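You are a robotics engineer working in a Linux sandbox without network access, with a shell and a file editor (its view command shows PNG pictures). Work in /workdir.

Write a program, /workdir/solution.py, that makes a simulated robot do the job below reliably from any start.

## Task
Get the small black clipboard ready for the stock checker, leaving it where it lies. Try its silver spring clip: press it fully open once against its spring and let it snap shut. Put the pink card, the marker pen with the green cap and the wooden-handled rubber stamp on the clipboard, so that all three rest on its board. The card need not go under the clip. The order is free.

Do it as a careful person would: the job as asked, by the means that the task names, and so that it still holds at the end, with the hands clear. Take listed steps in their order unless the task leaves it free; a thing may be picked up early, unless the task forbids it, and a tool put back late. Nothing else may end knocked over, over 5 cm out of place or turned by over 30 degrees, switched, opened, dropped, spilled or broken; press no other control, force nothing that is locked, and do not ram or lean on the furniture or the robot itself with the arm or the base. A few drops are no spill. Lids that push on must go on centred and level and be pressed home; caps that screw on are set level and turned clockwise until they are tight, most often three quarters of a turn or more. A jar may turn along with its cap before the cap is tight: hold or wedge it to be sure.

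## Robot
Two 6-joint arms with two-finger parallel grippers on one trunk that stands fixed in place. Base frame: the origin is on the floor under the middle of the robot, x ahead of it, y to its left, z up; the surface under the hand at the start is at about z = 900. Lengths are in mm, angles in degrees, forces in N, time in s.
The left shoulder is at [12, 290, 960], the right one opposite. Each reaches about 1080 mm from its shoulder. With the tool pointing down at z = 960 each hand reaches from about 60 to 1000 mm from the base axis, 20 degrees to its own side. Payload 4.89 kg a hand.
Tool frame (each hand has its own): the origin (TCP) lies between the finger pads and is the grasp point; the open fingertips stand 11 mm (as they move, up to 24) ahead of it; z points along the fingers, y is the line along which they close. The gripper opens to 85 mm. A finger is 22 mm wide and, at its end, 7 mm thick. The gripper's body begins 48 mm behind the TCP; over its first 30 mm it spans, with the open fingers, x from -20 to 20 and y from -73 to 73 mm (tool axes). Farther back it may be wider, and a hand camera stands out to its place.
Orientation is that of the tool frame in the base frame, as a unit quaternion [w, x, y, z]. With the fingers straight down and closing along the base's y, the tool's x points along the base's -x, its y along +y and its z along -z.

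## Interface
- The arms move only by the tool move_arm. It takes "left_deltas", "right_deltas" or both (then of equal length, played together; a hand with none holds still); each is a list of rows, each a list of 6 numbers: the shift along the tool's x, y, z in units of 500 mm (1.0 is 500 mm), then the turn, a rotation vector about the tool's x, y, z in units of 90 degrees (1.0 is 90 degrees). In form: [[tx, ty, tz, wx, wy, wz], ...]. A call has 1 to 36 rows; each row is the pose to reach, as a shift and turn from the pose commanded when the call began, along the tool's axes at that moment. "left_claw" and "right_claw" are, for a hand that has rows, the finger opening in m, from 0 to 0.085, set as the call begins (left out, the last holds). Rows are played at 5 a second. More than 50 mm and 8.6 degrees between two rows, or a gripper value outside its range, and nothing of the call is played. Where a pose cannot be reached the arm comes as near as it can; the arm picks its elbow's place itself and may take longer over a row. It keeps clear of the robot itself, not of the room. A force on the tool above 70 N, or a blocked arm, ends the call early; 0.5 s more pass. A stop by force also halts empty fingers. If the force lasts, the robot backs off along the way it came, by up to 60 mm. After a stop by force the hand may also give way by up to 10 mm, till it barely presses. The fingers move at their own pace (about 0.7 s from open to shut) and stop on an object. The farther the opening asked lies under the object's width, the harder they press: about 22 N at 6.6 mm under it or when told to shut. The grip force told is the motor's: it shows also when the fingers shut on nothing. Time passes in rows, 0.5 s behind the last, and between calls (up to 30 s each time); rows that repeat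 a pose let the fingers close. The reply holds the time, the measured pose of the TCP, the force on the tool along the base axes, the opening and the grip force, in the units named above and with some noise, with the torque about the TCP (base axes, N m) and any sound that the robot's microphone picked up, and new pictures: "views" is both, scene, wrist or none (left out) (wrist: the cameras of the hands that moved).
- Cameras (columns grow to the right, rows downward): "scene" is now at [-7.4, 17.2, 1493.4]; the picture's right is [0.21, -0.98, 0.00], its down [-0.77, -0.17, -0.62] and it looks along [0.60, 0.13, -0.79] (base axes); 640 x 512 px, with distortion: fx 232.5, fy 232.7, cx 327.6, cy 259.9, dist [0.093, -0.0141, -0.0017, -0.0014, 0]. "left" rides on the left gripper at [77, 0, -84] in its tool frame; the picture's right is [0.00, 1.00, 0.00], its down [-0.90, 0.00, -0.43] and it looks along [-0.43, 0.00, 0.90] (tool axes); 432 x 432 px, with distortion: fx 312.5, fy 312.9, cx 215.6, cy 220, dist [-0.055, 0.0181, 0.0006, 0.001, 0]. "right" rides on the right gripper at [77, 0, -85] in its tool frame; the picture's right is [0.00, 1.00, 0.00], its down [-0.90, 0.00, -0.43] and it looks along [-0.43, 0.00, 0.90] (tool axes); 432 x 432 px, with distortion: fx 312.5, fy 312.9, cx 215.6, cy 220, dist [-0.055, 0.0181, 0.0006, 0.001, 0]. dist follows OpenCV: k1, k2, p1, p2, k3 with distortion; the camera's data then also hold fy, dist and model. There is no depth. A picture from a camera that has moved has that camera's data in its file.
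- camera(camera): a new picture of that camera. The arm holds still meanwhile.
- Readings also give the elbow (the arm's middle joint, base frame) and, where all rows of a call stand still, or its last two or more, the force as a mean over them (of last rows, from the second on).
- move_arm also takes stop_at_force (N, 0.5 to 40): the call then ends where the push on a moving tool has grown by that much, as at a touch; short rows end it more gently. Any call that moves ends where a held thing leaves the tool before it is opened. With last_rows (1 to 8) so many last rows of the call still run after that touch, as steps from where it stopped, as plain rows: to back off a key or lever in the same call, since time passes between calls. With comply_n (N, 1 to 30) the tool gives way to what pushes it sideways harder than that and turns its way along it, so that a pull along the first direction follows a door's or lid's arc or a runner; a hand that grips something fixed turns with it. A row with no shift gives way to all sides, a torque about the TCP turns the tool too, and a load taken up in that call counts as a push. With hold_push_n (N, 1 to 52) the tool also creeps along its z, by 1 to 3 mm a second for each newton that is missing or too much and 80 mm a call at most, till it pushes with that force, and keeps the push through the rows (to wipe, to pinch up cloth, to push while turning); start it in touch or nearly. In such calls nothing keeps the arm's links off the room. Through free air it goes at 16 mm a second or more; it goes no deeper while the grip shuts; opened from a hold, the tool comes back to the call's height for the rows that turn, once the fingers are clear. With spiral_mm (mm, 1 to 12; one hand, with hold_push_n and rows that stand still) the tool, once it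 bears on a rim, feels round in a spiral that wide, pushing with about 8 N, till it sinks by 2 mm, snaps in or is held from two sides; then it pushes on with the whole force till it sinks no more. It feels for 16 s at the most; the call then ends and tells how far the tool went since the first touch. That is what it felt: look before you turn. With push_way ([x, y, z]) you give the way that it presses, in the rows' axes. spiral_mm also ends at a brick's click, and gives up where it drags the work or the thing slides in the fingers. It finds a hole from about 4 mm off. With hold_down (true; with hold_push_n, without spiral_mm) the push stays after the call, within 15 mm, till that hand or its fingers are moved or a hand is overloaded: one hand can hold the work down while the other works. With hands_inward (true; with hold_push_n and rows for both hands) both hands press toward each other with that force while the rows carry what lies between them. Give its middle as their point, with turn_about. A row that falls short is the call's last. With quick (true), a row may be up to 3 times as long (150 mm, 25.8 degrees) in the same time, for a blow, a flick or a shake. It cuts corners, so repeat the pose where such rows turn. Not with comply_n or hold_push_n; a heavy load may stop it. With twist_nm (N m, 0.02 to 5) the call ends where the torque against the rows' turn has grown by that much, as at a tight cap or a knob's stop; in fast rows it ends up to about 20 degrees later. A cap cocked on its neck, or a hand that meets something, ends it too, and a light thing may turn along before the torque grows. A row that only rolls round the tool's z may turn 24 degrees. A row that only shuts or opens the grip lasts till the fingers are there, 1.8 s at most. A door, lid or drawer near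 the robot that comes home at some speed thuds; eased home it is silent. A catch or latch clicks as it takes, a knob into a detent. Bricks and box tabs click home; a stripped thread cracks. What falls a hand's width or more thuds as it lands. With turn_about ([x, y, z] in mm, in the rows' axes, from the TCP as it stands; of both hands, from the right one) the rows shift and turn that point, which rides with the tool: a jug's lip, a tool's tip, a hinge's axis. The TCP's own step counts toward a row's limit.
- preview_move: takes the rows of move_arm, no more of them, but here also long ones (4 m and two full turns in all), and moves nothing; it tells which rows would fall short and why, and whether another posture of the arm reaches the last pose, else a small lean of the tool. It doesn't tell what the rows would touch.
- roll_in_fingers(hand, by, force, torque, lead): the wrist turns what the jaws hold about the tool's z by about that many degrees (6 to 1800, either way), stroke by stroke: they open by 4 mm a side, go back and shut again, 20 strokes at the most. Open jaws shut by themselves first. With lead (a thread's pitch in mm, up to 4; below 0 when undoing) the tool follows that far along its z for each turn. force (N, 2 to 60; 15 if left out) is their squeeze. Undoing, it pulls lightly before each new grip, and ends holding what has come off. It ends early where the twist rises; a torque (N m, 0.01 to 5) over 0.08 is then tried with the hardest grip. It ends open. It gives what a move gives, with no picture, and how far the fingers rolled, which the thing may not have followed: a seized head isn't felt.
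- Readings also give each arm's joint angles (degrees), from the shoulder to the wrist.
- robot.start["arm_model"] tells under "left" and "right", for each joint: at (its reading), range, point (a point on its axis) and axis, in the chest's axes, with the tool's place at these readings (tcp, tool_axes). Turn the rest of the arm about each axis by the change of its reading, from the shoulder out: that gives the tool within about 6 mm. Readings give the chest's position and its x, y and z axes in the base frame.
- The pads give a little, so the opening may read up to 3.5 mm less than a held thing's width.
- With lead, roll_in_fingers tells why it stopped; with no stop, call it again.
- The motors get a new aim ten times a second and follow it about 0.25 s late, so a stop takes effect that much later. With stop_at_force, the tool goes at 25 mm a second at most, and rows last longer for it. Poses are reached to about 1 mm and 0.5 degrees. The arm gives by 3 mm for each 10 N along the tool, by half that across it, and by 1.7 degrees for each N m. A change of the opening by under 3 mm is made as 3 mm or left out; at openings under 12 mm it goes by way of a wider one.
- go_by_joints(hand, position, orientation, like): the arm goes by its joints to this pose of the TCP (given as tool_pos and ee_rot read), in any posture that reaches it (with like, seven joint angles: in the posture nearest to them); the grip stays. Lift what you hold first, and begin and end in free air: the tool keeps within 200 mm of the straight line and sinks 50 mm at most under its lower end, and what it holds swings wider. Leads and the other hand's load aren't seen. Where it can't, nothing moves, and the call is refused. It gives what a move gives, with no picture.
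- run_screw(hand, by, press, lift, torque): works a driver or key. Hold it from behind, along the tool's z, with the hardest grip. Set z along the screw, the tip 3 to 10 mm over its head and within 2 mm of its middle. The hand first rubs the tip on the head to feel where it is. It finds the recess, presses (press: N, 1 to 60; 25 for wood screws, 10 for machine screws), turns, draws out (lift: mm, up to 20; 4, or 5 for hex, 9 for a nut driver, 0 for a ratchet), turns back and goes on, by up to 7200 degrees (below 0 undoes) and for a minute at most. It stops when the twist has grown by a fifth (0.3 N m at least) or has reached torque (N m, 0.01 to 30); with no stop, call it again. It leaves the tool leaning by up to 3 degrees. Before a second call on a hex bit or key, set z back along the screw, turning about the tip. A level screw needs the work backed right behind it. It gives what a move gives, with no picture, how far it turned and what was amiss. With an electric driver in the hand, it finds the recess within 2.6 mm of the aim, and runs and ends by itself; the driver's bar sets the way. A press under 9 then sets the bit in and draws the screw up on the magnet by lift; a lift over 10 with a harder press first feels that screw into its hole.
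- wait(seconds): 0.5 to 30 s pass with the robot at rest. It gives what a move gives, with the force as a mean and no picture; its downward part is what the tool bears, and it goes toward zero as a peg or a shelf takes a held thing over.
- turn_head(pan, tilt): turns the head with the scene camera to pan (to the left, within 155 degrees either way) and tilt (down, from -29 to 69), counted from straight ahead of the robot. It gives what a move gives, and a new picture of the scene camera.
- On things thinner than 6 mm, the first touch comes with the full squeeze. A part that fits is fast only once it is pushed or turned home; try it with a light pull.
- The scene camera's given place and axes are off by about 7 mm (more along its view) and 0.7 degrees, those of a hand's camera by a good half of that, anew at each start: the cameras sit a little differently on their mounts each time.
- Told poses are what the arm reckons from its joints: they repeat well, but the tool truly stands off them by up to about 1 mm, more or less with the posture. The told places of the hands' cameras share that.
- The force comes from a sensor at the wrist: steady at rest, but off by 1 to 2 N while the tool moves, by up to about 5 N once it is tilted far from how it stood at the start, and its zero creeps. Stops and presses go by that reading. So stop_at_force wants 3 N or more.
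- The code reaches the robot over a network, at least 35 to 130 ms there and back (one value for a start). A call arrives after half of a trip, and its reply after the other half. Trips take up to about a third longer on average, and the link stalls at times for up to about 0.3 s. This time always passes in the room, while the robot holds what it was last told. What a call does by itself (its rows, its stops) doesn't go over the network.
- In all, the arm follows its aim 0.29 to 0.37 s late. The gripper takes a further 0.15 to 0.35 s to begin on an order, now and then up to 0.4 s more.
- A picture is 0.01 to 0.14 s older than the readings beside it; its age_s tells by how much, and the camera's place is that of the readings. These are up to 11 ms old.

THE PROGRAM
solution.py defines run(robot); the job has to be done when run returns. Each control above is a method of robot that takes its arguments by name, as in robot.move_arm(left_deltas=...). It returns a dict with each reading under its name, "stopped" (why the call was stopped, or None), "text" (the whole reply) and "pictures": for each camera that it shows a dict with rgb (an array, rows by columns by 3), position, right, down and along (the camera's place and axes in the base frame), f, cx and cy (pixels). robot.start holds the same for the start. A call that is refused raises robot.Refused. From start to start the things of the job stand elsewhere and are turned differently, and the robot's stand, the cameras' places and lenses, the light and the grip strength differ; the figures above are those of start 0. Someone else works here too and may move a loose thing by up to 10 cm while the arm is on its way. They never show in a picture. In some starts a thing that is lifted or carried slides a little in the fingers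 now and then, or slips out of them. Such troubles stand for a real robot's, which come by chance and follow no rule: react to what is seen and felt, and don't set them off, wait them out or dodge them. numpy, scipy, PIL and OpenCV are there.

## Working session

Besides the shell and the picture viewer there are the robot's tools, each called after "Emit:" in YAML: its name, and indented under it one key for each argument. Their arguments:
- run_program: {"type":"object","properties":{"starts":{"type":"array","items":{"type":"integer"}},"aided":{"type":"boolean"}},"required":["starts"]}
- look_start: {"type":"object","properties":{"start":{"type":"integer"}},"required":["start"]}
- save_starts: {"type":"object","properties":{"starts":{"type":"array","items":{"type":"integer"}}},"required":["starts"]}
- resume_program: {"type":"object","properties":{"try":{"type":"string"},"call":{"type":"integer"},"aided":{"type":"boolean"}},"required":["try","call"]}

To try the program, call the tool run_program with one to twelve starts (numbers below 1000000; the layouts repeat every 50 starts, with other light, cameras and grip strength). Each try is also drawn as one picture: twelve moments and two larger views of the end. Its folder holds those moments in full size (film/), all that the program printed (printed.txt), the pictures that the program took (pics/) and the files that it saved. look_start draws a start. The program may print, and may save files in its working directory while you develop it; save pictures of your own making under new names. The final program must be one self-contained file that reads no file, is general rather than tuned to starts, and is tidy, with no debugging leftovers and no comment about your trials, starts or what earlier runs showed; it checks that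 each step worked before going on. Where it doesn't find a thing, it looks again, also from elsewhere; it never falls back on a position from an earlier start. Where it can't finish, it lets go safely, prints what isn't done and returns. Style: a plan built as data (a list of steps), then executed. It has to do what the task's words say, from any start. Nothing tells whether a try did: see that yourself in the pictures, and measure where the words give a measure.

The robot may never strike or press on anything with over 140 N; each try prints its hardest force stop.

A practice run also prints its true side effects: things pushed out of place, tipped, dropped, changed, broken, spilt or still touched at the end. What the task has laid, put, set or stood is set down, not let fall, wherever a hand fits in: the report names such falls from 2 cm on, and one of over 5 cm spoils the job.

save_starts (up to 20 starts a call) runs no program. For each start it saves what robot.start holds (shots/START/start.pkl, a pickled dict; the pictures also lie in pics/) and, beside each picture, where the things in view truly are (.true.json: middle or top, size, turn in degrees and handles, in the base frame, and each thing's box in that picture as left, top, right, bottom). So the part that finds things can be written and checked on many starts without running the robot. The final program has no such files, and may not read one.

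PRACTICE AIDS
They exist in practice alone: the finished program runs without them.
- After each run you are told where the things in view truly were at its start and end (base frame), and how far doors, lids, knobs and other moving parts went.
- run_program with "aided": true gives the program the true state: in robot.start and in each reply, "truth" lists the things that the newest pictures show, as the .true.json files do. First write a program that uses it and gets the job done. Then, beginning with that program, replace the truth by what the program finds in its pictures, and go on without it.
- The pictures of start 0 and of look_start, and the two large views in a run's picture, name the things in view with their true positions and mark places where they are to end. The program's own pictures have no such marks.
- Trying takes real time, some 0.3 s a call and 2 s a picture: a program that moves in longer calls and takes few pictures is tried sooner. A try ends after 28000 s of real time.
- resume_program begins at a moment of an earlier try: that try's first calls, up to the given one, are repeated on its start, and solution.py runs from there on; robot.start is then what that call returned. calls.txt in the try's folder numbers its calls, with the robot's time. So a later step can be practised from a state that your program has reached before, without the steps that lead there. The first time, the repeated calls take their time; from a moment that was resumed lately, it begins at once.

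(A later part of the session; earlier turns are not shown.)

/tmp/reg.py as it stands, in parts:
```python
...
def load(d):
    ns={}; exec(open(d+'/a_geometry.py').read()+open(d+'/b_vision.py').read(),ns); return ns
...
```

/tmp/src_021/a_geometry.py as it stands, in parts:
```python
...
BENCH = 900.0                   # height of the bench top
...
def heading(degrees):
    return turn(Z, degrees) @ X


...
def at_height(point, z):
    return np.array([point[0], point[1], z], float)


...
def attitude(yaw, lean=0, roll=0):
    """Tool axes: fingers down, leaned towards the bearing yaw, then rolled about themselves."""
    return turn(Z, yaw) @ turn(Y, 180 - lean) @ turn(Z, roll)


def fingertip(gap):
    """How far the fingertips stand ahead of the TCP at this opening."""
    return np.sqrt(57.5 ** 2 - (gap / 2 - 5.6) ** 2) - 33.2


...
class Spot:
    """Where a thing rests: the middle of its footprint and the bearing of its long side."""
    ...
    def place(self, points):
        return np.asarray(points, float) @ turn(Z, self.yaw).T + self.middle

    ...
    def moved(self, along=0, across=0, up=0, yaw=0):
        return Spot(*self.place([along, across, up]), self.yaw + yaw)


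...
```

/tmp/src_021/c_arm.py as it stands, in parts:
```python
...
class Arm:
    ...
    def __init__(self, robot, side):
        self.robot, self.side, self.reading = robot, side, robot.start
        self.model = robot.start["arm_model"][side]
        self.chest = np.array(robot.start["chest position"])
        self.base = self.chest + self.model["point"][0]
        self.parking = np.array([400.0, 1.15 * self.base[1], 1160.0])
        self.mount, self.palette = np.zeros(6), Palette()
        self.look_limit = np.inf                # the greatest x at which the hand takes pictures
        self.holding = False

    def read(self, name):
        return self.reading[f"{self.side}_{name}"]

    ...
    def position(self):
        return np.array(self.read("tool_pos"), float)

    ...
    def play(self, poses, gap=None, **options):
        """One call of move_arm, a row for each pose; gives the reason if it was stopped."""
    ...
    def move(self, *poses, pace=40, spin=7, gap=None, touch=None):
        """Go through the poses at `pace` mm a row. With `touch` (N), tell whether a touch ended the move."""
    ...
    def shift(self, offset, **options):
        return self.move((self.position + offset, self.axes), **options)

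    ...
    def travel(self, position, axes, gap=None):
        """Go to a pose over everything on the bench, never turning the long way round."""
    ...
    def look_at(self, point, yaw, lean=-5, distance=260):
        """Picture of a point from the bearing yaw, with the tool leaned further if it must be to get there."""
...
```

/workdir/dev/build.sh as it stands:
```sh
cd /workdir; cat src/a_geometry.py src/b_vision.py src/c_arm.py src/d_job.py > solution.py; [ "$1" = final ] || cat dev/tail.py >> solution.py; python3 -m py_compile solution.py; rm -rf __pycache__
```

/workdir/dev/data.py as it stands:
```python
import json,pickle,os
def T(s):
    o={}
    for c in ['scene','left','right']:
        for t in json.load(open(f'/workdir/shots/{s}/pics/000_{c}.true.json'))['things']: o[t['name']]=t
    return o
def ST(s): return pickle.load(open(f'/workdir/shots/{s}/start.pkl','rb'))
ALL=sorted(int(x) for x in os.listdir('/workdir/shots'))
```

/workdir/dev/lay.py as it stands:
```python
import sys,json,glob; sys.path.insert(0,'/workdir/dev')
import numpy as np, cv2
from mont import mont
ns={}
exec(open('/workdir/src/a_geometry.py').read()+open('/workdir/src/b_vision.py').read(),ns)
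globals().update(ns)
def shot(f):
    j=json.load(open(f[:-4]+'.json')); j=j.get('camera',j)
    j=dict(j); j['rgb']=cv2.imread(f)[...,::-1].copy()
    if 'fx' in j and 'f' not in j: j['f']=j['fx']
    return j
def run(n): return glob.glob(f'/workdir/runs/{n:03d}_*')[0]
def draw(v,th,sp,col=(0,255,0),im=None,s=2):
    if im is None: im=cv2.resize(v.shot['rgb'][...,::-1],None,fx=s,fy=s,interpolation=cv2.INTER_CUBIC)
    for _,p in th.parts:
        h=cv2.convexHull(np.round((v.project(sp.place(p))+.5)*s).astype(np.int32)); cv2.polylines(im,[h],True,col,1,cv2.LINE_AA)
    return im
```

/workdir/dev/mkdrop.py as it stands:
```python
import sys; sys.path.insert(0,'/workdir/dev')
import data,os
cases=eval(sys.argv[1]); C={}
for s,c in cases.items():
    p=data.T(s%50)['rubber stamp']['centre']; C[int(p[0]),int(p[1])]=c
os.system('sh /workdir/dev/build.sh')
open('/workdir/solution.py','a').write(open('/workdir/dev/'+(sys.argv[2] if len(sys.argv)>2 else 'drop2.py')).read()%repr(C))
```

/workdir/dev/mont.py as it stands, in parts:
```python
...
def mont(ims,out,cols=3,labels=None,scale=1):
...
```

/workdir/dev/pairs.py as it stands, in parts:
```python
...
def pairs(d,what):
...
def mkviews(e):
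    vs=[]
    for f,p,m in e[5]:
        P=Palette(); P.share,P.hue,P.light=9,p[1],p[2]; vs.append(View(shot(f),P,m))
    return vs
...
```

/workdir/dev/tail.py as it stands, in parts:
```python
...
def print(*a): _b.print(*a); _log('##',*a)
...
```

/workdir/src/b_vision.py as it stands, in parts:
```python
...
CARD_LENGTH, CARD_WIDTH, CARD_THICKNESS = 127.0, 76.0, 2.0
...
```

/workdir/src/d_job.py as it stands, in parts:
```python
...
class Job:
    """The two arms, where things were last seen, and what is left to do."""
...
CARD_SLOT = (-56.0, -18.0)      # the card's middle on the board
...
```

Emit:
resume_program:
  try: "runs/022_start21"
  call: 166
  aided: true

```text
start 21: the program crashed; ended at 328 s after 1 calls; force stops 0; side effects: marker is still touched; picture: runs/024_start21/film.png
truly, at the start (base frame, mm): small clipboard clip middle [859.0, -241.0, 920.0], turned to -0.0 degrees (shut 0.0, open 25.0); index card middle [506.0, -364.0, 901.0], turned 137.0 degrees; small clipboard middle [785.0, -225.0, 909.0], turned -102.0 degrees; marker pen middle [630.0, 277.0, 908.0], turned 0.0 degrees; rubber stamp middle [813.0, 238.0, 939.0], turned 62.0 degrees; sachet middle [564.0, 136.0, 908.0]; sachet middle [594.0, 26.0, 908.0]; label roll middle [688.0, 60.0, 937.0], turned -80.0 degrees; marker cap middle [630.0, 222.0, 910.0], turned 0.0 degrees; white label roll middle [743.0, -369.0, 958.0], turned -90.0 degrees; label roll middle [778.0, 5.0, 929.0], turned -20.0 degrees; white label roll middle [707.0, -453.0, 958.0], turned -90.0 degrees; low open carton middle [730.0, -412.0, 952.0], turned -107.0 degrees; label roll middle [765.0, -105.0, 929.0], turned -70.0 degrees; wad of clear bags middle [890.0,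 3.0, 963.0]; handwritten note middle [555.0, -615.0, 900.0], its own corners [[519.0, -541.0, 901.0], [492.0, -668.0, 900.0], [590.0, -689.0, 900.0], [617.0, -562.0, 900.0]], 100% lying open
truly, at the end (base frame, mm): index card middle [727.0, -231.0, 913.0], turned 166.0 degrees; small clipboard middle [785.0, -225.0, 909.0], turned -102.0 degrees; marker pen middle [551.0, -146.0, 908.0], turned -140.0 degrees; rubber stamp middle [547.0, -300.0, 939.0], turned 21.0 degrees; marker cap middle [516.0, -104.0, 910.0], turned -140.0 degrees; label roll middle [765.0, -105.0, 929.0], turned -70.0 degrees; sachet middle [594.0, 26.0, 908.0]; label roll middle [688.0, 60.0, 937.0], turned -80.0 degrees; label roll middle [778.0, 5.0, 929.0], turned -20.0 degrees; low open carton middle [730.0, -412.0, 952.0], turned -107.0 degrees; white label roll middle [707.0, -453.0, 958.0], turned -90.0 degrees; sachet middle [564.0, 136.0, 908.0]; wad of clear bags middle [890.0, 3.0, 963.0]; marker cap middle [502.0, 750.0, 910.0], turned -90.0 degrees; marker pen middle [557.0, 750.0, 908.0], turned -90.0 degrees; clear bag of fittings middle [648.0, -250.0, 518.0]
truly, parts that move: small clipboard clip turns from 0 (shut) to 25 (open) degrees: -0 at the start, -0 to -0 on the way, -0 at the end; tape gun pressure roller turns from 0 (shut) to 360 (open) degrees: -0 at the start, -0 to -0 on the way, -0 at the end
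Traceback (most recent call last):
  File "solution.py", line 6, in run
    look('gripped')
    ~~~~^^^^^^^^^^^
  File "solution.py", line 5, in look
    print(tag,r['clock'],r['right_tool_pos'],T.get('marker pen'),T.get('marker cap'))
              ~^^^^^^^^^
KeyError: 'clock'
```

```bash
cd /workdir && cat > solution.py <<'E'
import numpy as np
def run(robot):
    def look(tag,m):
        r=robot.camera(camera='right'); T={t['name']:t['centre'] for t in r['truth'] if t['centre'][1]<600}
        print(tag,m['clock'],m['right_tool_pos'],T.get('marker pen'),T.get('marker cap'))
    look('gripped',robot.start)
    look('lifted',robot.move_arm(right_deltas=[[0,0,-k*7.6/500,0,0,0] for k in (1,2,3,4,5,5)]))
    for k in range(3):
        look('waited',robot.wait(seconds=1.5))
    for s in (1,-1):
        look('moved',robot.move_arm(right_deltas=[[s*k*20/500,0,0,0,0,0] for k in (1,2,3,3)]))
E
```

```text
(no output)
```

Emit:
resume_program:
  try: "runs/022_start21"
  call: 166
  aided: true

```text
start 21: the program ran to its end; ended at 340 s after 13 calls; force stops 0; side effects: marker is still touched; picture: runs/025_start21/film.png
truly, at the start (base frame, mm): small clipboard clip middle [859.0, -241.0, 920.0], turned to -0.0 degrees (shut 0.0, open 25.0); index card middle [506.0, -364.0, 901.0], turned 137.0 degrees; small clipboard middle [785.0, -225.0, 909.0], turned -102.0 degrees; marker pen middle [630.0, 277.0, 908.0], turned 0.0 degrees; rubber stamp middle [813.0, 238.0, 939.0], turned 62.0 degrees; sachet middle [564.0, 136.0, 908.0]; sachet middle [594.0, 26.0, 908.0]; label roll middle [688.0, 60.0, 937.0], turned -80.0 degrees; marker cap middle [630.0, 222.0, 910.0], turned 0.0 degrees; white label roll middle [743.0, -369.0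, 958.0], turned -90.0 degrees; label roll middle [778.0, 5.0, 929.0], turned -20.0 degrees; white label roll middle [707.0, -453.0, 958.0], turned -90.0 degrees; low open carton middle [730.0, -412.0, 952.0], turned -107.0 degrees; label roll middle [765.0, -105.0, 929.0], turned -70.0 degrees; wad of clear bags middle [890.0, 3.0, 963.0]; handwritten note middle [555.0, -615.0, 900.0], its own corners [[519.0, -541.0, 901.0], [492.0, -668.0, 900.0], [590.0, -689.0, 900.0], [617.0, -562.0, 900.0]], 100% lying open
truly, at the end (base frame, mm): index card middle [727.0, -231.0, 913.0], turned 166.0 degrees; small clipboard middle [785.0, -225.0, 909.0], turned -102.0 degrees; marker pen middle [551.0, -146.0, 946.0], turned -140.0 degrees; rubber stamp middle [547.0, -300.0, 939.0], turned 21.0 degrees; marker cap middle [516.0, -104.0, 947.0], turned -140.0 degrees; label roll middle [765.0, -105.0, 929.0], turned -70.0 degrees; sachet middle [594.0, 26.0, 908.0]; white label roll middle [743.0, -369.0, 958.0], turned -90.0 degrees; label roll middle [688.0, 60.0, 937.0], turned -80.0 degrees; label roll middle [778.0, 5.0, 929.0], turned -20.0 degrees; low open carton middle [730.0, -412.0, 952.0], turned -107.0 degrees; white label roll middle [707.0, -453.0, 958.0], turned -90.0 degrees; sachet middle [564.0, 136.0, 908.0]; wad of clear bags middle [890.0, 3.0, 963.0]; marker cap middle [502.0, 750.0, 910.0], turned -90.0 degrees; marker pen middle [557.0, 750.0, 908.0], turned -90.0 degrees
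truly, parts that move: small clipboard clip turns from 0 (shut) to 25 (open) degrees: -0 at the start, -0 to -0 on the way, -0 at the end
gripped 328.1 [577.7, -178.0, 929.8] [551.0, -146.0, 908.0] [516.0, -104.0, 910.0]
lifted 330.1 [577.1, -178.0, 967.9] [551.0, -146.0, 946.0] [516.0, -104.0, 948.0]
waited 332.4 [577.2, -178.0, 967.8] [551.0, -146.0, 946.0] [516.0, -104.0, 948.0]
waited 334.7 [577.2, -178.0, 967.8] [551.0, -146.0, 946.0] [516.0, -104.0, 948.0]
waited 336.9 [577.2, -178.0, 967.8] [551.0, -146.0, 946.0] [516.0, -104.0, 948.0]
moved 338.6 [538.9, -132.5, 967.7] [512.0, -100.0, 946.0] [477.0, -58.0, 948.0]
moved 340.2 [577.3, -178.2, 967.3] [551.0, -146.0, 946.0] [516.0, -104.0, 947.0]
```

```bash
cd /workdir && python3 dev/mkdrop.py '{23:(-85,-95,-105),25:(-45,-105,-110),26:(-18,-85,-100),27:(-70,None,-114),28:(-30,-95,-107),29:(-95,-100,-103)}' && python3 -m py_compile solution.py; rm -rf __pycache__
```

```text
(no output)
```

Emit:
run_program:
  starts: [23,25,26,27,28,29]
  aided: true

```text
start 23: the program ran to its end; ended at 770 s after 394 calls; force stops 0; side effects: none; picture: runs/026_start23/film.png
truly, at the start (base frame, mm): small clipboard clip middle [909.0, -241.0, 920.0], turned to -0.0 degrees (shut 0.0, open 25.0); index card middle [552.0, -302.0, 901.0], turned 29.0 degrees; small clipboard middle [835.0, -225.0, 909.0], turned -102.0 degrees; marker pen middle [680.0, 277.0, 908.0], turned 0.0 degrees; rubber stamp middle [817.0, 152.0, 939.0], turned 58.0 degrees; sachet middle [614.0, 136.0, 908.0]; sachet middle [644.0, 26.0, 908.0]; white label roll middle [793.0, -369.0, 958.0], turned -90.0 degrees; white label roll middle [757.0, -453.0, 958.0], turned -90.0 degrees; marker cap middle [680.0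, 222.0, 910.0], turned 0.0 degrees; low open carton middle [780.0, -412.0, 952.0], turned -107.0 degrees; label roll middle [738.0, 60.0, 937.0], turned -80.0 degrees; label roll middle [815.0, -105.0, 929.0], turned -70.0 degrees
truly, at the end (base frame, mm): small clipboard clip middle [909.0, -241.0, 920.0], turned to -0.0 degrees (shut 0.0, open 25.0); index card middle [774.0, -229.0, 913.0], turned -11.0 degrees; small clipboard middle [835.0, -225.0, 909.0], turned -102.0 degrees; marker pen middle [760.0, -174.0, 920.0], turned -103.0 degrees; rubber stamp middle [858.0, -247.0, 951.0], turned -101.0 degrees; handwritten note middle [605.0, -615.0, 900.0], its own corners [[570.0, -541.0, 901.0], [543.0, -668.0, 900.0], [640.0, -689.0, 900.0], [667.0, -562.0, 900.0]], 100% lying open; marker cap middle [552.0, 750.0, 910.0], turned -90.0 degrees; white label roll middle [757.0, -453.0, 958.0], turned -90.0 degrees; marker pen middle [607.0, 750.0, 908.0], turned -90.0 degrees; low open carton middle [780.0, -412.0, 952.0], turned -107.0 degrees
truly, parts that move: small clipboard clip turns from 0 (shut) to 25 (open) degrees: -0 at the start, -0 to -0 on the way, -0 at the end; tape gun pressure roller turns from 0 (shut) to 360 (open) degrees: -0 at the start, -0 to -0 on the way, -0 at the end
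lay the card on the board: TEST dropped
lay the card on the board: the card is not well on the board
lay the card on the board: the card is not well on the board
lay the card on the board: the card is not well on the board
put the marker on the board: TEST dropped
put the marker on the board: the fingers met something on the way to the marker
put the marker on the board: the fingers met something on the way to the marker
put the marker on the board: the fingers met something on the way to the marker
put the marker on the board: the fingers met something on the way to the marker
put the marker on the board: the fingers met something on the way to the marker
put the stamp on the board: TEST dropped
Not done: the clip has not been tried

start 25: the program ran to its end; ended at 733 s after 381 calls; force stops 0; side effects: none; picture: runs/026_start25/film.png
truly, at the start (base frame, mm): small clipboard clip middle [809.0, -241.0, 920.0], turned to -0.0 degrees (shut 0.0, open 25.0); index card middle [567.0, -187.0, 901.0], turned -89.0 degrees; small clipboard middle [735.0, -225.0, 909.0], turned -102.0 degrees; marker pen middle [580.0, 277.0, 908.0], turned 0.0 degrees; rubber stamp middle [949.0, 285.0, 939.0], turned -82.0 degrees; sachet middle [514.0, 136.0, 908.0]; label roll middle [638.0, 60.0, 937.0], turned -80.0 degrees; marker cap middle [580.0, 222.0, 910.0], turned 0.0 degrees; white label roll middle [693.0, -369.0, 958.0], turned -90.0 degrees; sachet middle [544.0, 26.0, 908.0]; white label roll middle [657.0, -453.0, 958.0], turned -90.0 degrees; low open carton middle [680.0, -412.0, 952.0], turned -107.0 degrees; label roll middle [728.0, 5.0, 929.0], turned -20.0 degrees; label roll middle [715.0, -105.0, 929.0], turned -70.0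 degrees; wad of clear bags middle [840.0, 3.0, 963.0]; handwritten note middle [505.0, -615.0, 900.0], its own corners [[469.0, -541.0, 901.0], [442.0, -668.0, 900.0], [540.0, -689.0, 900.0], [567.0, -562.0, 900.0]], 100% lying open
truly, at the end (base frame, mm): small clipboard clip middle [809.0, -241.0, 920.0], turned to -0.0 degrees (shut 0.0, open 25.0); index card middle [662.0, -229.0, 913.0], turned 168.0 degrees; small clipboard middle [735.0, -225.0, 909.0], turned -102.0 degrees; marker pen middle [721.0, -189.0, 921.0], turned -102.0 degrees; rubber stamp middle [759.0, -248.0, 951.0], turned 78.0 degrees; handwritten note middle [505.0, -615.0, 900.0], its own corners [[469.0, -541.0, 901.0], [442.0, -668.0, 900.0], [540.0, -689.0, 900.0], [567.0, -562.0, 900.0]], 100% lying open; white label roll middle [657.0, -453.0, 958.0], turned -90.0 degrees; low open carton middle [680.0, -412.0, 952.0], turned -107.0 degrees; marker cap middle [452.0, 750.0, 910.0], turned -90.0 degrees; white label roll middle [693.0, -369.0, 958.0], turned -90.0 degrees; marker pen middle [507.0, 750.0, 908.0], turned -90.0 degrees; sachet middle [514.0, 136.0, 908.0]
truly, parts that move: small clipboard clip turns from 0 (shut) to 25 (open) degrees: -0 at the start, -0 to -0 on the way, -0 at the end; tape gun pressure roller turns from 0 (shut) to 360 (open) degrees: -0 at the start, -0 to -0 on the way, -0 at the end
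lay the card on the board: TEST dropped
put the marker on the board: TEST dropped
put the stamp on the board: TEST dropped
put the stamp on the board: it slipped out of the fingers
put the stamp on the board: the fallen stamp is no longer where it was
Not done: the clip has not been tried

start 26: the program ran to its end; ended at 683 s after 382 calls; force stops 0; side effects: none; picture: runs/026_start26/film.png
truly, at the start (base frame, mm): small clipboard clip middle [859.0, -291.0, 920.0], turned to -0.0 degrees (shut 0.0, open 25.0); index card middle [563.0, -214.0, 901.0], turned -133.0 degrees; small clipboard middle [785.0, -275.0, 909.0], turned -102.0 degrees; marker pen middle [630.0, 227.0, 908.0], turned 0.0 degrees; rubber stamp middle [667.0, 383.0, 939.0], turned 149.0 degrees; marker cap middle [630.0, 172.0, 910.0], turned 0.0 degrees; sachet middle [564.0, 86.0, 908.0]; label roll middle [688.0, 10.0, 937.0], turned -80.0 degrees; sachet middle [594.0, -24.0, 908.0]; white label roll middle [743.0, -419.0, 958.0], turned -90.0 degrees; label roll middle [765.0, -155.0, 929.0], turned -70.0 degrees; white label roll middle [707.0, -503.0, 958.0], turned -90.0 degrees; low open carton middle [730.0, -462.0, 952.0], turned -107.0 degrees; label roll middle [778.0, -45.0, 929.0], turned -20.0 degrees
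truly, at the end (base frame, mm): small clipboard clip middle [859.0, -291.0, 920.0], turned to -0.0 degrees (shut 0.0, open 25.0); index card middle [725.0, -280.0, 913.0], turned 168.0 degrees; small clipboard middle [785.0, -276.0, 909.0], turned -102.0 degrees; marker pen middle [724.0, -201.0, 919.0], turned 66.0 degrees; rubber stamp middle [808.0, -303.0, 951.0], turned 76.0 degrees; marker cap middle [502.0, 700.0, 910.0], turned -90.0 degrees; handwritten note middle [555.0, -665.0, 900.0], its own corners [[519.0, -591.0, 901.0], [492.0, -718.0, 900.0], [590.0, -739.0, 900.0], [617.0, -612.0, 900.0]], 100% lying open; white label roll middle [707.0, -503.0, 958.0], turned -90.0 degrees; marker pen middle [557.0, 700.0, 908.0], turned -90.0 degrees; low open carton middle [730.0, -462.0, 952.0], turned -107.0 degrees; white label roll middle [743.0, -419.0, 958.0], turned -90.0 degrees
truly, parts that move: small clipboard clip turns from 0 (shut) to 25 (open) degrees: -0 at the start, -0 to -0 on the way, -0 at the end; tape gun pressure roller turns from 0 (shut) to 360 (open) degrees: -0 at the start, -0 to -0 on the way, -0 at the end
lay the card on the board: TEST dropped
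lay the card on the board: the card is not well on the board
put the marker on the board: TEST dropped
put the marker on the board: the marker is no longer where it was
put the marker on the board: the marker is no longer where it was
put the marker on the board: the fingers met something on the way to the marker
put the marker on the board: the fingers met something on the way to the marker
put the marker on the board: the fingers met something on the way to the marker
put the stamp on the board: TEST dropped
check the board: the fingers did not get the marker
check the board: the fingers did not get the marker
check the board: the fingers did not get the marker
Not done: the marker is not on the board; the clip has not been tried

start 27: the program ran to its end; ended at 747 s after 387 calls; force stops 0; side effects: none; picture: runs/026_start27/film.png
truly, at the start (base frame, mm): small clipboard clip middle [859.0, -191.0, 920.0], turned to -0.0 degrees (shut 0.0, open 25.0); index card middle [593.0, -88.0, 901.0], turned -125.0 degrees; small clipboard middle [785.0, -175.0, 909.0], turned -102.0 degrees; marker pen middle [630.0, 327.0, 908.0], turned 0.0 degrees; rubber stamp middle [755.0, 427.0, 939.0], turned -173.0 degrees; sachet middle [564.0, 186.0, 908.0]; marker cap middle [630.0, 272.0, 910.0], turned 0.0 degrees; sachet middle [594.0, 76.0, 908.0]; label roll middle [688.0, 110.0, 937.0], turned -80.0 degrees; white label roll middle [743.0, -319.0, 958.0], turned -90.0 degrees; white label roll middle [707.0, -403.0, 958.0], turned -90.0 degrees; low open carton middle [730.0, -362.0, 952.0], turned -107.0 degrees; label roll middle [778.0, 55.0, 929.0], turned -20.0 degrees; label roll middle [765.0, -55.0, 929.0], turned -70.0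 degrees; wad of clear bags middle [890.0, 53.0, 963.0]; handwritten note middle [555.0, -565.0, 900.0], its own corners [[520.0, -491.0, 901.0], [492.0, -618.0, 900.0], [590.0, -639.0, 900.0], [617.0, -512.0, 900.0]], 100% lying open
truly, at the end (base frame, mm): small clipboard clip middle [861.0, -191.0, 920.0], turned to -0.0 degrees (shut 0.0, open 25.0); index card middle [715.0, -178.0, 913.0], turned 167.0 degrees; small clipboard middle [787.0, -175.0, 909.0], turned -102.0 degrees; marker pen middle [775.0, -137.0, 920.0], turned -102.0 degrees; rubber stamp middle [812.0, -197.0, 951.0], turned -101.0 degrees; handwritten note middle [555.0, -565.0, 900.0], its own corners [[520.0, -491.0, 901.0], [492.0, -618.0, 900.0], [590.0, -639.0, 900.0], [617.0, -512.0, 900.0]], 100% lying open; white label roll middle [707.0, -403.0, 958.0], turned -90.0 degrees; marker cap middle [502.0, 800.0, 910.0], turned -90.0 degrees; low open carton middle [730.0, -362.0, 952.0], turned -107.0 degrees; sachet middle [564.0, 186.0, 908.0]; white label roll middle [743.0, -319.0, 958.0], turned -90.0 degrees; marker pen middle [557.0, 800.0, 908.0], turned -90.0 degrees
truly, parts that move: small clipboard clip turns from 0 (shut) to 25 (open) degrees: -0 at the start, -0 to -0 on the way, -0 at the end; tape gun pressure roller turns from 0 (shut) to 360 (open) degrees: -0 at the start, -0 to -0 on the way, -0 at the end
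lay the card on the board: the card is no longer where it was
lay the card on the board: TEST dropped
lay the card on the board: the card is not well on the board
lay the card on the board: the card is not well on the board
lay the card on the board: the card is not well on the board
put the stamp on the board: TEST dropped
Not done: the clip has not been tried

start 28: the program ran to its end; ended at 723 s after 379 calls; force stops 0; side effects: none; picture: runs/026_start28/film.png
truly, at the start (base frame, mm): small clipboard clip middle [909.0, -291.0, 920.0], turned to -0.0 degrees (shut 0.0, open 25.0); index card middle [567.0, -221.0, 901.0], turned -57.0 degrees; small clipboard middle [835.0, -275.0, 909.0], turned -102.0 degrees; marker pen middle [680.0, 227.0, 908.0], turned 0.0 degrees; rubber stamp middle [856.0, 111.0, 939.0], turned -103.0 degrees; sachet middle [614.0, 86.0, 908.0]; marker cap middle [680.0, 172.0, 910.0], turned 0.0 degrees; white label roll middle [757.0, -503.0, 958.0], turned -90.0 degrees; sachet middle [644.0, -24.0, 908.0]; label roll middle [738.0, 10.0, 937.0], turned -80.0 degrees; white label roll middle [793.0, -419.0, 958.0], turned -90.0 degrees; low open carton middle [780.0, -462.0, 952.0], turned -107.0 degrees; handwritten note middle [605.0, -665.0, 900.0], its own corners [[569.0, -591.0, 901.0], [542.0, -718.0, 900.0], [640.0, -739.0, 900.0], [667.0, -612.0, 900.0]], 100% lying open; label roll middle [828.0, -45.0, 929.0], turned -20.0 degrees
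truly, at the end (base frame, mm): small clipboard clip middle [909.0, -291.0, 920.0], turned to -0.0 degrees (shut 0.0, open 25.0); index card middle [768.0, -281.0, 913.0], turned -13.0 degrees; small clipboard middle [835.0, -275.0, 909.0], turned -102.0 degrees; marker pen middle [821.0, -241.0, 920.0], turned -103.0 degrees; rubber stamp middle [859.0, -303.0, 951.0], turned 78.0 degrees; marker cap middle [552.0, 700.0, 910.0], turned -90.0 degrees; handwritten note middle [605.0, -665.0, 900.0], its own corners [[569.0, -591.0, 901.0], [542.0, -718.0, 900.0], [640.0, -739.0, 900.0], [667.0, -612.0, 900.0]], 100% lying open; marker pen middle [607.0, 700.0, 908.0], turned -90.0 degrees; white label roll middle [757.0, -503.0, 958.0], turned -90.0 degrees; low open carton middle [780.0, -462.0, 952.0], turned -107.0 degrees; white label roll middle [793.0, -419.0, 958.0], turned -90.0 degrees
truly, parts that move: small clipboard clip turns from 0 (shut) to 25 (open) degrees: -0 at the start, -0 to -0 on the way, -0 at the end; tape gun pressure roller turns from 0 (shut) to 360 (open) degrees: -0 at the start, -0 to -0 on the way, -0 at the end
lay the card on the board: TEST dropped
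put the marker on the board: TEST dropped
put the marker on the board: the fingers met something on the way to the marker
put the marker on the board: the fingers met something on the way to the marker
put the marker on the board: the fingers met something on the way to the marker
put the marker on the board: the fingers met something on the way to the marker
put the marker on the board: the fingers met something on the way to the marker
put the stamp on the board: TEST dropped
Not done: the clip has not been tried

start 29: the program ran to its end; ended at 683 s after 339 calls; force stops 0; side effects: none; picture: runs/026_start29/film.png
truly, at the start (base frame, mm): small clipboard clip middle [909.0, -241.0, 920.0], turned to -0.0 degrees (shut 0.0, open 25.0); index card middle [555.0, -136.0, 901.0], turned -3.0 degrees; small clipboard middle [835.0, -225.0, 909.0], turned -102.0 degrees; marker pen middle [680.0, 277.0, 908.0], turned 0.0 degrees; rubber stamp middle [793.0, 406.0, 939.0], turned -84.0 degrees; sachet middle [614.0, 136.0, 908.0]; marker cap middle [680.0, 222.0, 910.0], turned 0.0 degrees; handwritten note middle [605.0, -615.0, 900.0], its own corners [[569.0, -541.0, 901.0], [542.0, -668.0, 900.0], [640.0, -689.0, 900.0], [667.0, -562.0, 900.0]], 100% lying open; sachet middle [644.0, 26.0, 908.0]; label roll middle [738.0, 60.0, 937.0], turned -80.0 degrees
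truly, at the end (base frame, mm): small clipboard clip middle [909.0, -241.0, 920.0], turned to -0.0 degrees (shut 0.0, open 25.0); index card middle [770.0, -234.0, 913.0], turned -12.0 degrees; small clipboard middle [835.0, -225.0, 909.0], turned -102.0 degrees; marker pen middle [822.0, -189.0, 920.0], turned 77.0 degrees; rubber stamp middle [859.0, -248.0, 951.0], turned 78.0 degrees; handwritten note middle [605.0, -615.0, 900.0], its own corners [[569.0, -541.0, 901.0], [542.0, -668.0, 900.0], [640.0, -689.0, 900.0], [667.0, -562.0, 900.0]], 100% lying open; marker cap middle [552.0, 750.0, 910.0], turned -90.0 degrees; white label roll middle [757.0, -453.0, 958.0], turned -90.0 degrees; marker pen middle [607.0, 750.0, 908.0], turned -90.0 degrees; low open carton middle [780.0, -412.0, 952.0], turned -107.0 degrees
truly, parts that move: small clipboard clip turns from 0 (shut) to 25 (open) degrees: -0 at the start, -0 to -0 on the way, -0 at the end; tape gun pressure roller turns from 0 (shut) to 360 (open) degrees: -0 at the start, -0 to -0 on the way, -0 at the end
lay the card on the board: TEST dropped
put the marker on the board: TEST dropped
put the stamp on the board: TEST dropped
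Not done: the clip has not been tried
```

```bash
cd /workdir && for s in 23 25 27; do echo "=== $s"; sed -n '/board: TEST dropped/,/bring the stamp over$/p' runs/026_start$s/log.txt | sed '/bring the stamp over$/q' | grep -E 'measure card|##|!' | cut -c1-100; done; for s in 23 26 28; do echo "=== $s"; sed -n '/marker on the board: TEST/,/put the stamp on the board$/p' runs/026_start$s/log.txt | grep -E 'marker' | cut -c1-110 | head -7; done; cat > /tmp/a.py <<'E'
import sys; sys.path.insert(0,'/workdir/dev')
from pairs import *
ims=[]
for s in (23,26,28):
    A=pairs(f'/workdir/runs/026_start{s}','marker'); e=[e for e in A if e[1]>150][-3]
    for v in mkviews(e): ims.append(draw(v,MARKER,Spot(*e[3]),s=1))
mont(ims[::2]+ims[1::2],'/workdir/view/a.png',3,None,0.85)
E
python3 /tmp/a.py
```

```text
=== 23
## lay the card on the board: TEST dropped
   102 measure card (675.9,-208.2,900.0,-13.0) [0.88, 0.87] err(1.9,1.8,1.0,1.0)
   114 measure card (701.4,-212.3,900.0,-11.2) [0.77, 0.79] err(2.4,2.7,2.0,1.8)
## lay the card on the board: the card is not well on the board
   123 measure card (701.0,-214.0,900.0,-12.8) [0.85, 0.78] err(2.0,1.0,2.0,0.2)
   133 measure card (722.4,-220.3,900.0,-13.2) [0.89, 0.74] err(2.4,0.7,2.0,-0.2)
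## lay the card on the board: the card is not well on the board
   142 measure card (723.0,-218.0,900.0,-11.0) [0.68, 0.74] err(3.0,3.0,2.0,2.0)
   152 measure card (737.9,-222.4,912.0,-11.0) [0.95, 0.95] err(0.9,0.6,0.0,0.0)
## lay the card on the board: the card is not well on the board
   161 measure card (738.0,-222.6,912.0,-11.0) [0.96, 0.94] err(1.0,0.4,0.0,0.0)
   171 measure card (776.5,-230.9,912.0,-12.0) [0.96, 0.94] err(1.5,1.1,0.0,0.0)
=== 25
## lay the card on the board: TEST dropped
   117 measure card (653.9,-225.3,912.0,-19.0) [0.94, 0.92] err(0.9,0.7,0.0,1.0)
   127 measure card (676.0,-229.9,912.0,-12.2) [0.95, 0.95] err(0.0,-0.9,0.0,-0.2)
=== 27
## lay the card on the board: TEST dropped
   136 measure card (635.1,-157.7,900.0,-10.2) [0.93, 0.8] err(2.1,0.3,1.0,-0.2)
   148 measure card (667.1,-164.6,900.0,-11.2) [0.83, 0.76] err(3.1,0.4,2.0,-0.2)
## lay the card on the board: the card is not well on the board
   157 measure card (667.5,-162.5,900.0,-9.0) [0.75, 0.74] err(3.5,2.5,2.0,2.0)
   167 measure card (688.8,-171.1,912.0,-10.0) [0.93, 0.81] err(5.8,-1.1,14.0,2.0)
## lay the card on the board: the card is not well on the board
   176 measure card (688.3,-171.0,912.0,-11.8) [0.93, 0.66] err(5.3,-1.0,14.0,0.2)
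   186 measure card (702.7,-174.2,912.0,-11.5) [0.99, 0.97] err(1.7,0.8,0.0,0.5)
## lay the card on the board: the card is not well on the board
   195 measure card (702.7,-174.0,912.0,-11.2) [0.98, 0.96] err(1.7,1.0,0.0,0.8)
   205 measure card (731.1,-180.0,912.0,-11.8) [0.97, 0.96] err(2.1,1.0,0.0,0.2)
=== 23
## put the marker on the board: TEST dropped
   240 measure marker (754.1,-171.7,912.0,-13.5) [0.88, 0.86] err(1.2,0.6,0.0,0.3)
   247 confirm marker d [-0.4  0.4] -0.2 0.92 err(0.8,1.0,0.0,0.0)
## put the marker on the board: the fingers met something on the way to the marker
   254 measure marker (754.6,-171.7,912.0,-13.5) [0.88, 0.84] err(1.7,0.6,0.0,0.3)
   261 confirm marker d [-0.7  0.4] -0.5 0.91 err(1.0,1.0,0.0,-0.2)
## put the marker on the board: the fingers met something on the way to the marker
=== 26
## put the marker on the board: TEST dropped
   202 measure marker (716.4,-202.4,900.0,-21.0) [0.87, 0.67] err(0.2,0.9,-9.0,0.4)
   209 confirm marker d [10.6 -7.4] -1.0 0.65 err(10.8,-6.5,-9.0,-0.6)
   211 confirm marker d [ 5.9 -2.7] 0.0 0.25 err(16.7,-9.2,-8.0,-0.6)
## put the marker on the board: the marker is no longer where it was
   217 measure marker (719.2,-203.8,900.0,-21.0) [0.86, 0.76] err(3.0,-0.4,-8.0,0.4)
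   224 confirm marker d [ 7.5 -5.6] -0.5 0.69 err(10.6,-6.0,-8.0,-0.1)
=== 28
## put the marker on the board: TEST dropped
   197 measure marker (750.7,-223.8,912.0,-11.2) [0.89, 0.81] err(0.9,-1.4,0.0,1.3)
   204 confirm marker d [-0.2  0.3] -0.2 0.91 err(0.7,-1.1,0.0,1.0)
## put the marker on the board: the fingers met something on the way to the marker
   211 measure marker (750.6,-223.6,912.0,-11.5) [0.89, 0.78] err(0.7,-1.2,0.0,1.0)
   218 confirm marker d [ 0.5 -0.1] -0.2 0.91 err(1.2,-1.3,0.0,0.8)
## put the marker on the board: the fingers met something on the way to the marker
```

View /workdir/view/a.png

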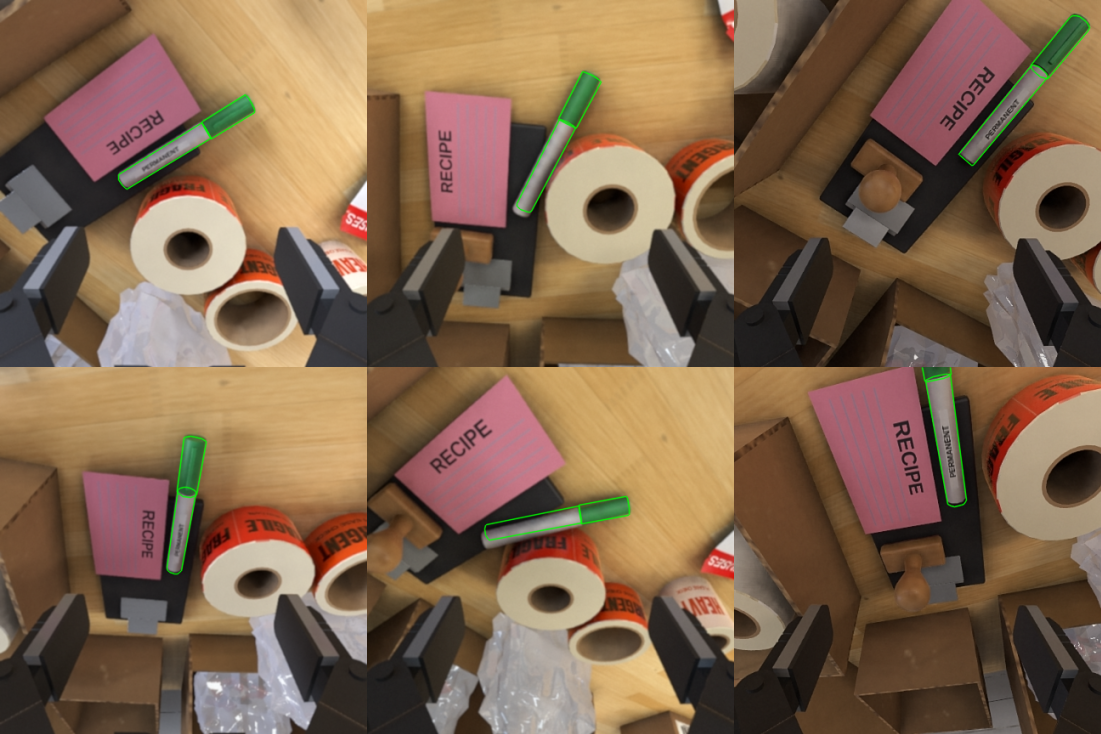

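```bash
cd /workdir && sed -n '102,112p;161,168p' runs/026_start23/calls.txt | tr '\n' ';'; echo; ls runs/026_start23; cat > /tmp/a.py <<'E'
import sys; sys.path.insert(0,'/workdir/dev')
from pairs import *
R={'marker':[], 'stamp':[]}
for d in sorted(glob.glob('/workdir/runs/02[126]_*')):
    for e in pairs(d,'marker|stamp'):
        if e[1]<40 or e[4] is None: continue
        th=MARKER if e[2]=='marker' else STAMP
        vs=mkviews(e); sp=Spot(*e[3]); f=fit(vs,th,sp,free_height=True); R[e[2]].append((f.z-sp.z,e[4][2],sp.z))
        if abs(f.z-sp.z)>4.5: print(e[0],e[1],e[2],sp.z,round(f.z,1),'err',e[4][2],end=' | ')
print()
for k,r in R.items():
    r=np.array(r); print(k,len(r),np.percentile(r[np.abs(r[:,1])<4,0],[0,2,10,50,90,98,100]))
E
python3 /tmp/a.py
```

```text
102 195.5 s camera;103 198.3 s move_arm;104 203.8 s move_arm;105 208.1 s move_arm;106 211.4 s move_arm;107 213.0 s move_arm;108 215.2 s move_arm;109 217.2 s move_arm;110 217.4 s camera;111 218.8 s move_arm;112 218.9 s camera;161 304.6 s camera;162 306.2 s move_arm;163 311.8 s move_arm;164 315.9 s move_arm;165 319.7 s move_arm;166 321.1 s move_arm;167 323.3 s move_arm;168 325.9 s move_arm;
calls.txt
film
film.png
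log.txt
pics
printed.txt
solution.py
021_start12 179 marker 900.0 895.2 err 0.0 | 021_start74 226 stamp 912.0 916.8 err 0.0 | 022_start15 232 marker 900.0 894.5 err 0.0 | 022_start15 269 marker 900.0 908.8 err 2.0 | 022_start17 264 marker 900.0 911.2 err 0.0 | 022_start17 336 stamp 900.0 884.0 err 1.0 | 022_start17 361 stamp 900.0 885.0 err 1.0 | 022_start17 386 stamp 900.0 888.2 err 1.0 | 022_start17 411 stamp 900.0 889.0 err 1.0 | 022_start17 436 stamp 900.0 890.0 err 1.0 | 022_start17 453 stamp 900.0 890.0 err 1.0 | 022_start17 482 stamp 900.0 883.2 err 1.0 | 022_start17 511 stamp 900.0 885.5 err 1.0 | 022_start18 584 stamp 912.0 916.8 err -2.0 | 022_start21 137 marker 900.0 894.0 err 0.0 | 022_start21 174 marker 900.0 908.5 err -2.0 | 022_start22 133 marker 900.0 895.0 err 0.0 | 022_start22 170 marker 900.0 910.5 err -9.0 | 022_start22 184 marker 900.0 908.5 err -9.0 | 022_start22 198 marker 900.0 909.0 err -9.0 | 022_start22 212 marker 900.0 909.5 err -9.0 | 022_start22 226 marker 900.0 908.8 err -9.0 | 022_start22 240 stamp 900.0 905.0 err 0.0 | 022_start22 288 stamp 900.0 905.0 err 0.0 | 026_start23 203 marker 900.0 895.0 err 0.0 | 026_start25 197 marker 900.0 909.0 err -3.0 | 026_start26 202 marker 900.0 909.5 err -9.0 | 026_start26 217 marker 900.0 909.0 err -8.0 | 026_start26 232 marker 900.0 910.5 err -8.0 | 026_start26 246 marker 900.0 909.0 err -8.0 | 026_start26 260 marker 900.0 909.0 err 1.0 | 026_start26 292 stamp 912.0 916.8 err -2.0 | 026_start26 316 marker 900.0 908.0 err 1.0 | 026_start26 320 marker 900.0 907.8 err 1.0 | 026_start26 343 marker 900.0 908.8 err 1.0 | 026_start26 362 marker 900.0 907.5 err 1.0 | 026_start26 366 marker 900.0 908.2 err 1.0 | 026_start29 166 marker 900.0 895.0 err 0.0 | 026_start29 203 marker 900.0 910.2 err 0.0 | 
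marker 128 [-6.   -5.   -4.3  -1.25  1.85  9.   11.25]
stamp 141 [-16.75 -14.6   -0.5    2.25   4.     4.75   5.  ]
```

```bash
cd /workdir && sh dev/build.sh final && cat >> solution.py <<'E'

def run(robot):
    np.set_printoptions(precision=1, suppress=True)
    robot.start.update(robot.wait(seconds=0.5)) if 'right_tool_pos' not in robot.start else None
    job=Job(robot); arm=job.right; gap=36
    card=Spot(675.9,-208.2,900,-13); slot=Spot(835,-225,900,-12).moved(*CARD_SLOT,12); low=BENCH+fingertip(gap)
    def behind(spot, room, z):
        return at_height(spot.place([-CARD_LENGTH / 2 - 11 - room, 0, 0]), z), attitude(spot.yaw)
    def st(t): print(t,arm.position,arm.read('wrist_force'),(arm.reading['stopped'] or '')[:60])
    arm.travel(*behind(card, 12, low + 30), gap=gap)
    arm.move(behind(card, 12, low - 10), pace=2, touch=3); st(f'touch {low:.1f}')
    z=arm.position[2]
    rows=arm.rows([behind(card,0,z),behind(slot,0,z)],5,2)
    for k in range(0,len(rows),8):
        arm.play([(at_height(p,arm.position[2]),a) for p,a in rows[k:k+8]],hold_push_n=4); st('push')
    arm.shift(-12*heading(slot.yaw)+4*Z,pace=6)
    arm.look_at(slot.middle,0)
E
python3 - <<'E'
import pickle; print([k for k in pickle.load(open('/workdir/shots/0/start.pkl','rb'))])
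E
sed -i 's/^    robot.start.update(robot.wait.*/    robot.start.update({**robot.wait(seconds=0.5),"arm_model":robot.start.get("arm_model") or __import__("pickle").loads(_AM)})/' solution.py; python3 - <<'E'
import pickle
am=pickle.load(open('/workdir/shots/23/start.pkl','rb'))['arm_model']
open('/workdir/solution.py','a').write('\n_AM='+repr(pickle.dumps(am))+'\n')
E
```

```text
['stopped', 'text', 'clock', 'left_tool_pos', 'left_ee_rot', 'left_wrist_force', 'left_wrist_torque', 'left_finger_gap', 'left_grasp_force', 'left_joint angles', 'left_elbow', 'right_tool_pos', 'right_ee_rot', 'right_wrist_force', 'right_wrist_torque', 'right_finger_gap', 'right_grasp_force', 'right_joint angles', 'right_elbow', 'chest position', 'chest axes', 'head pan, tilt', 'pictures', 'arm_model']
```

Emit:
resume_program:
  try: "runs/026_start23"
  call: 102
  aided: true

```text
start 23: the program ran to its end; ended at 223 s after 12 calls; force stops 0; side effects: none; picture: runs/027_start23/film.png
truly, at the start (base frame, mm): small clipboard clip middle [909.0, -241.0, 920.0], turned to -0.0 degrees (shut 0.0, open 25.0); index card middle [552.0, -302.0, 901.0], turned 29.0 degrees; small clipboard middle [835.0, -225.0, 909.0], turned -102.0 degrees; marker pen middle [680.0, 277.0, 908.0], turned 0.0 degrees; rubber stamp middle [817.0, 152.0, 939.0], turned 58.0 degrees; sachet middle [614.0, 136.0, 908.0]; sachet middle [644.0, 26.0, 908.0]; white label roll middle [793.0, -369.0, 958.0], turned -90.0 degrees; white label roll middle [757.0, -453.0, 958.0], turned -90.0 degrees; marker cap middle [680.0, 222.0, 910.0], turned 0.0 degrees; low open carton middle [780.0, -412.0, 952.0], turned -107.0 degrees; label roll middle [738.0, 60.0, 937.0], turned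 -80.0 degrees; label roll middle [815.0, -105.0, 929.0], turned -70.0 degrees
truly, at the end (base frame, mm): small clipboard clip middle [909.0, -241.0, 920.0], turned to -0.0 degrees (shut 0.0, open 25.0); index card middle [773.0, -234.0, 913.0], turned -12.0 degrees; small clipboard middle [835.0, -225.0, 909.0], turned -102.0 degrees; marker pen middle [680.0, 277.0, 908.0], turned 0.0 degrees; rubber stamp middle [817.0, 152.0, 939.0], turned 58.0 degrees; white label roll middle [793.0, -369.0, 958.0], turned -90.0 degrees; label roll middle [815.0, -105.0, 929.0], turned -70.0 degrees; low open carton middle [780.0, -412.0, 952.0], turned -107.0 degrees; white label roll middle [757.0, -453.0, 958.0], turned -90.0 degrees; label roll middle [828.0, 5.0, 929.0], turned -20.0 degrees; wad of clear bags middle [940.0, 3.0, 963.0]; small open carton middle [1065.0, -315.0, 950.0], turned -99.0 degrees; label roll middle [738.0, 60.0, 937.0], turned -80.0 degrees; sachet middle [644.0, 26.0, 908.0]; clear bag of clips middle [1102.0, -108.0, 950.0]; cardboard pick box middle [1106.0, -107.0, 1061.0], turned -99.0 degrees
truly, parts that move: small clipboard clip turns from 0 (shut) to 25 (open) degrees: -0 at the start, -0 to -0 on the way, -0 at the end; tape gun pressure roller turns from 0 (shut) to 360 (open) degrees: -0 at the start, -0 to -0 on the way, -0 at the end
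touch 922.9 [ 591.7 -188.2  923.2] [0.1, -0.3, 1.3] stopped in row 17 (right hand): the force on the tool change
push [ 626.8 -197.5  922.9] [-2.4, 0.5, 3.6] 
push [ 665.2 -205.6  923.2] [-2.2, 0.1, 5.0] 
push [ 703.4 -215.2  923. ] [-3.3, 0.7, 6.2] 
push [ 704.4 -215.8  922.9] [-1.8, 0.5, 4.0]
```

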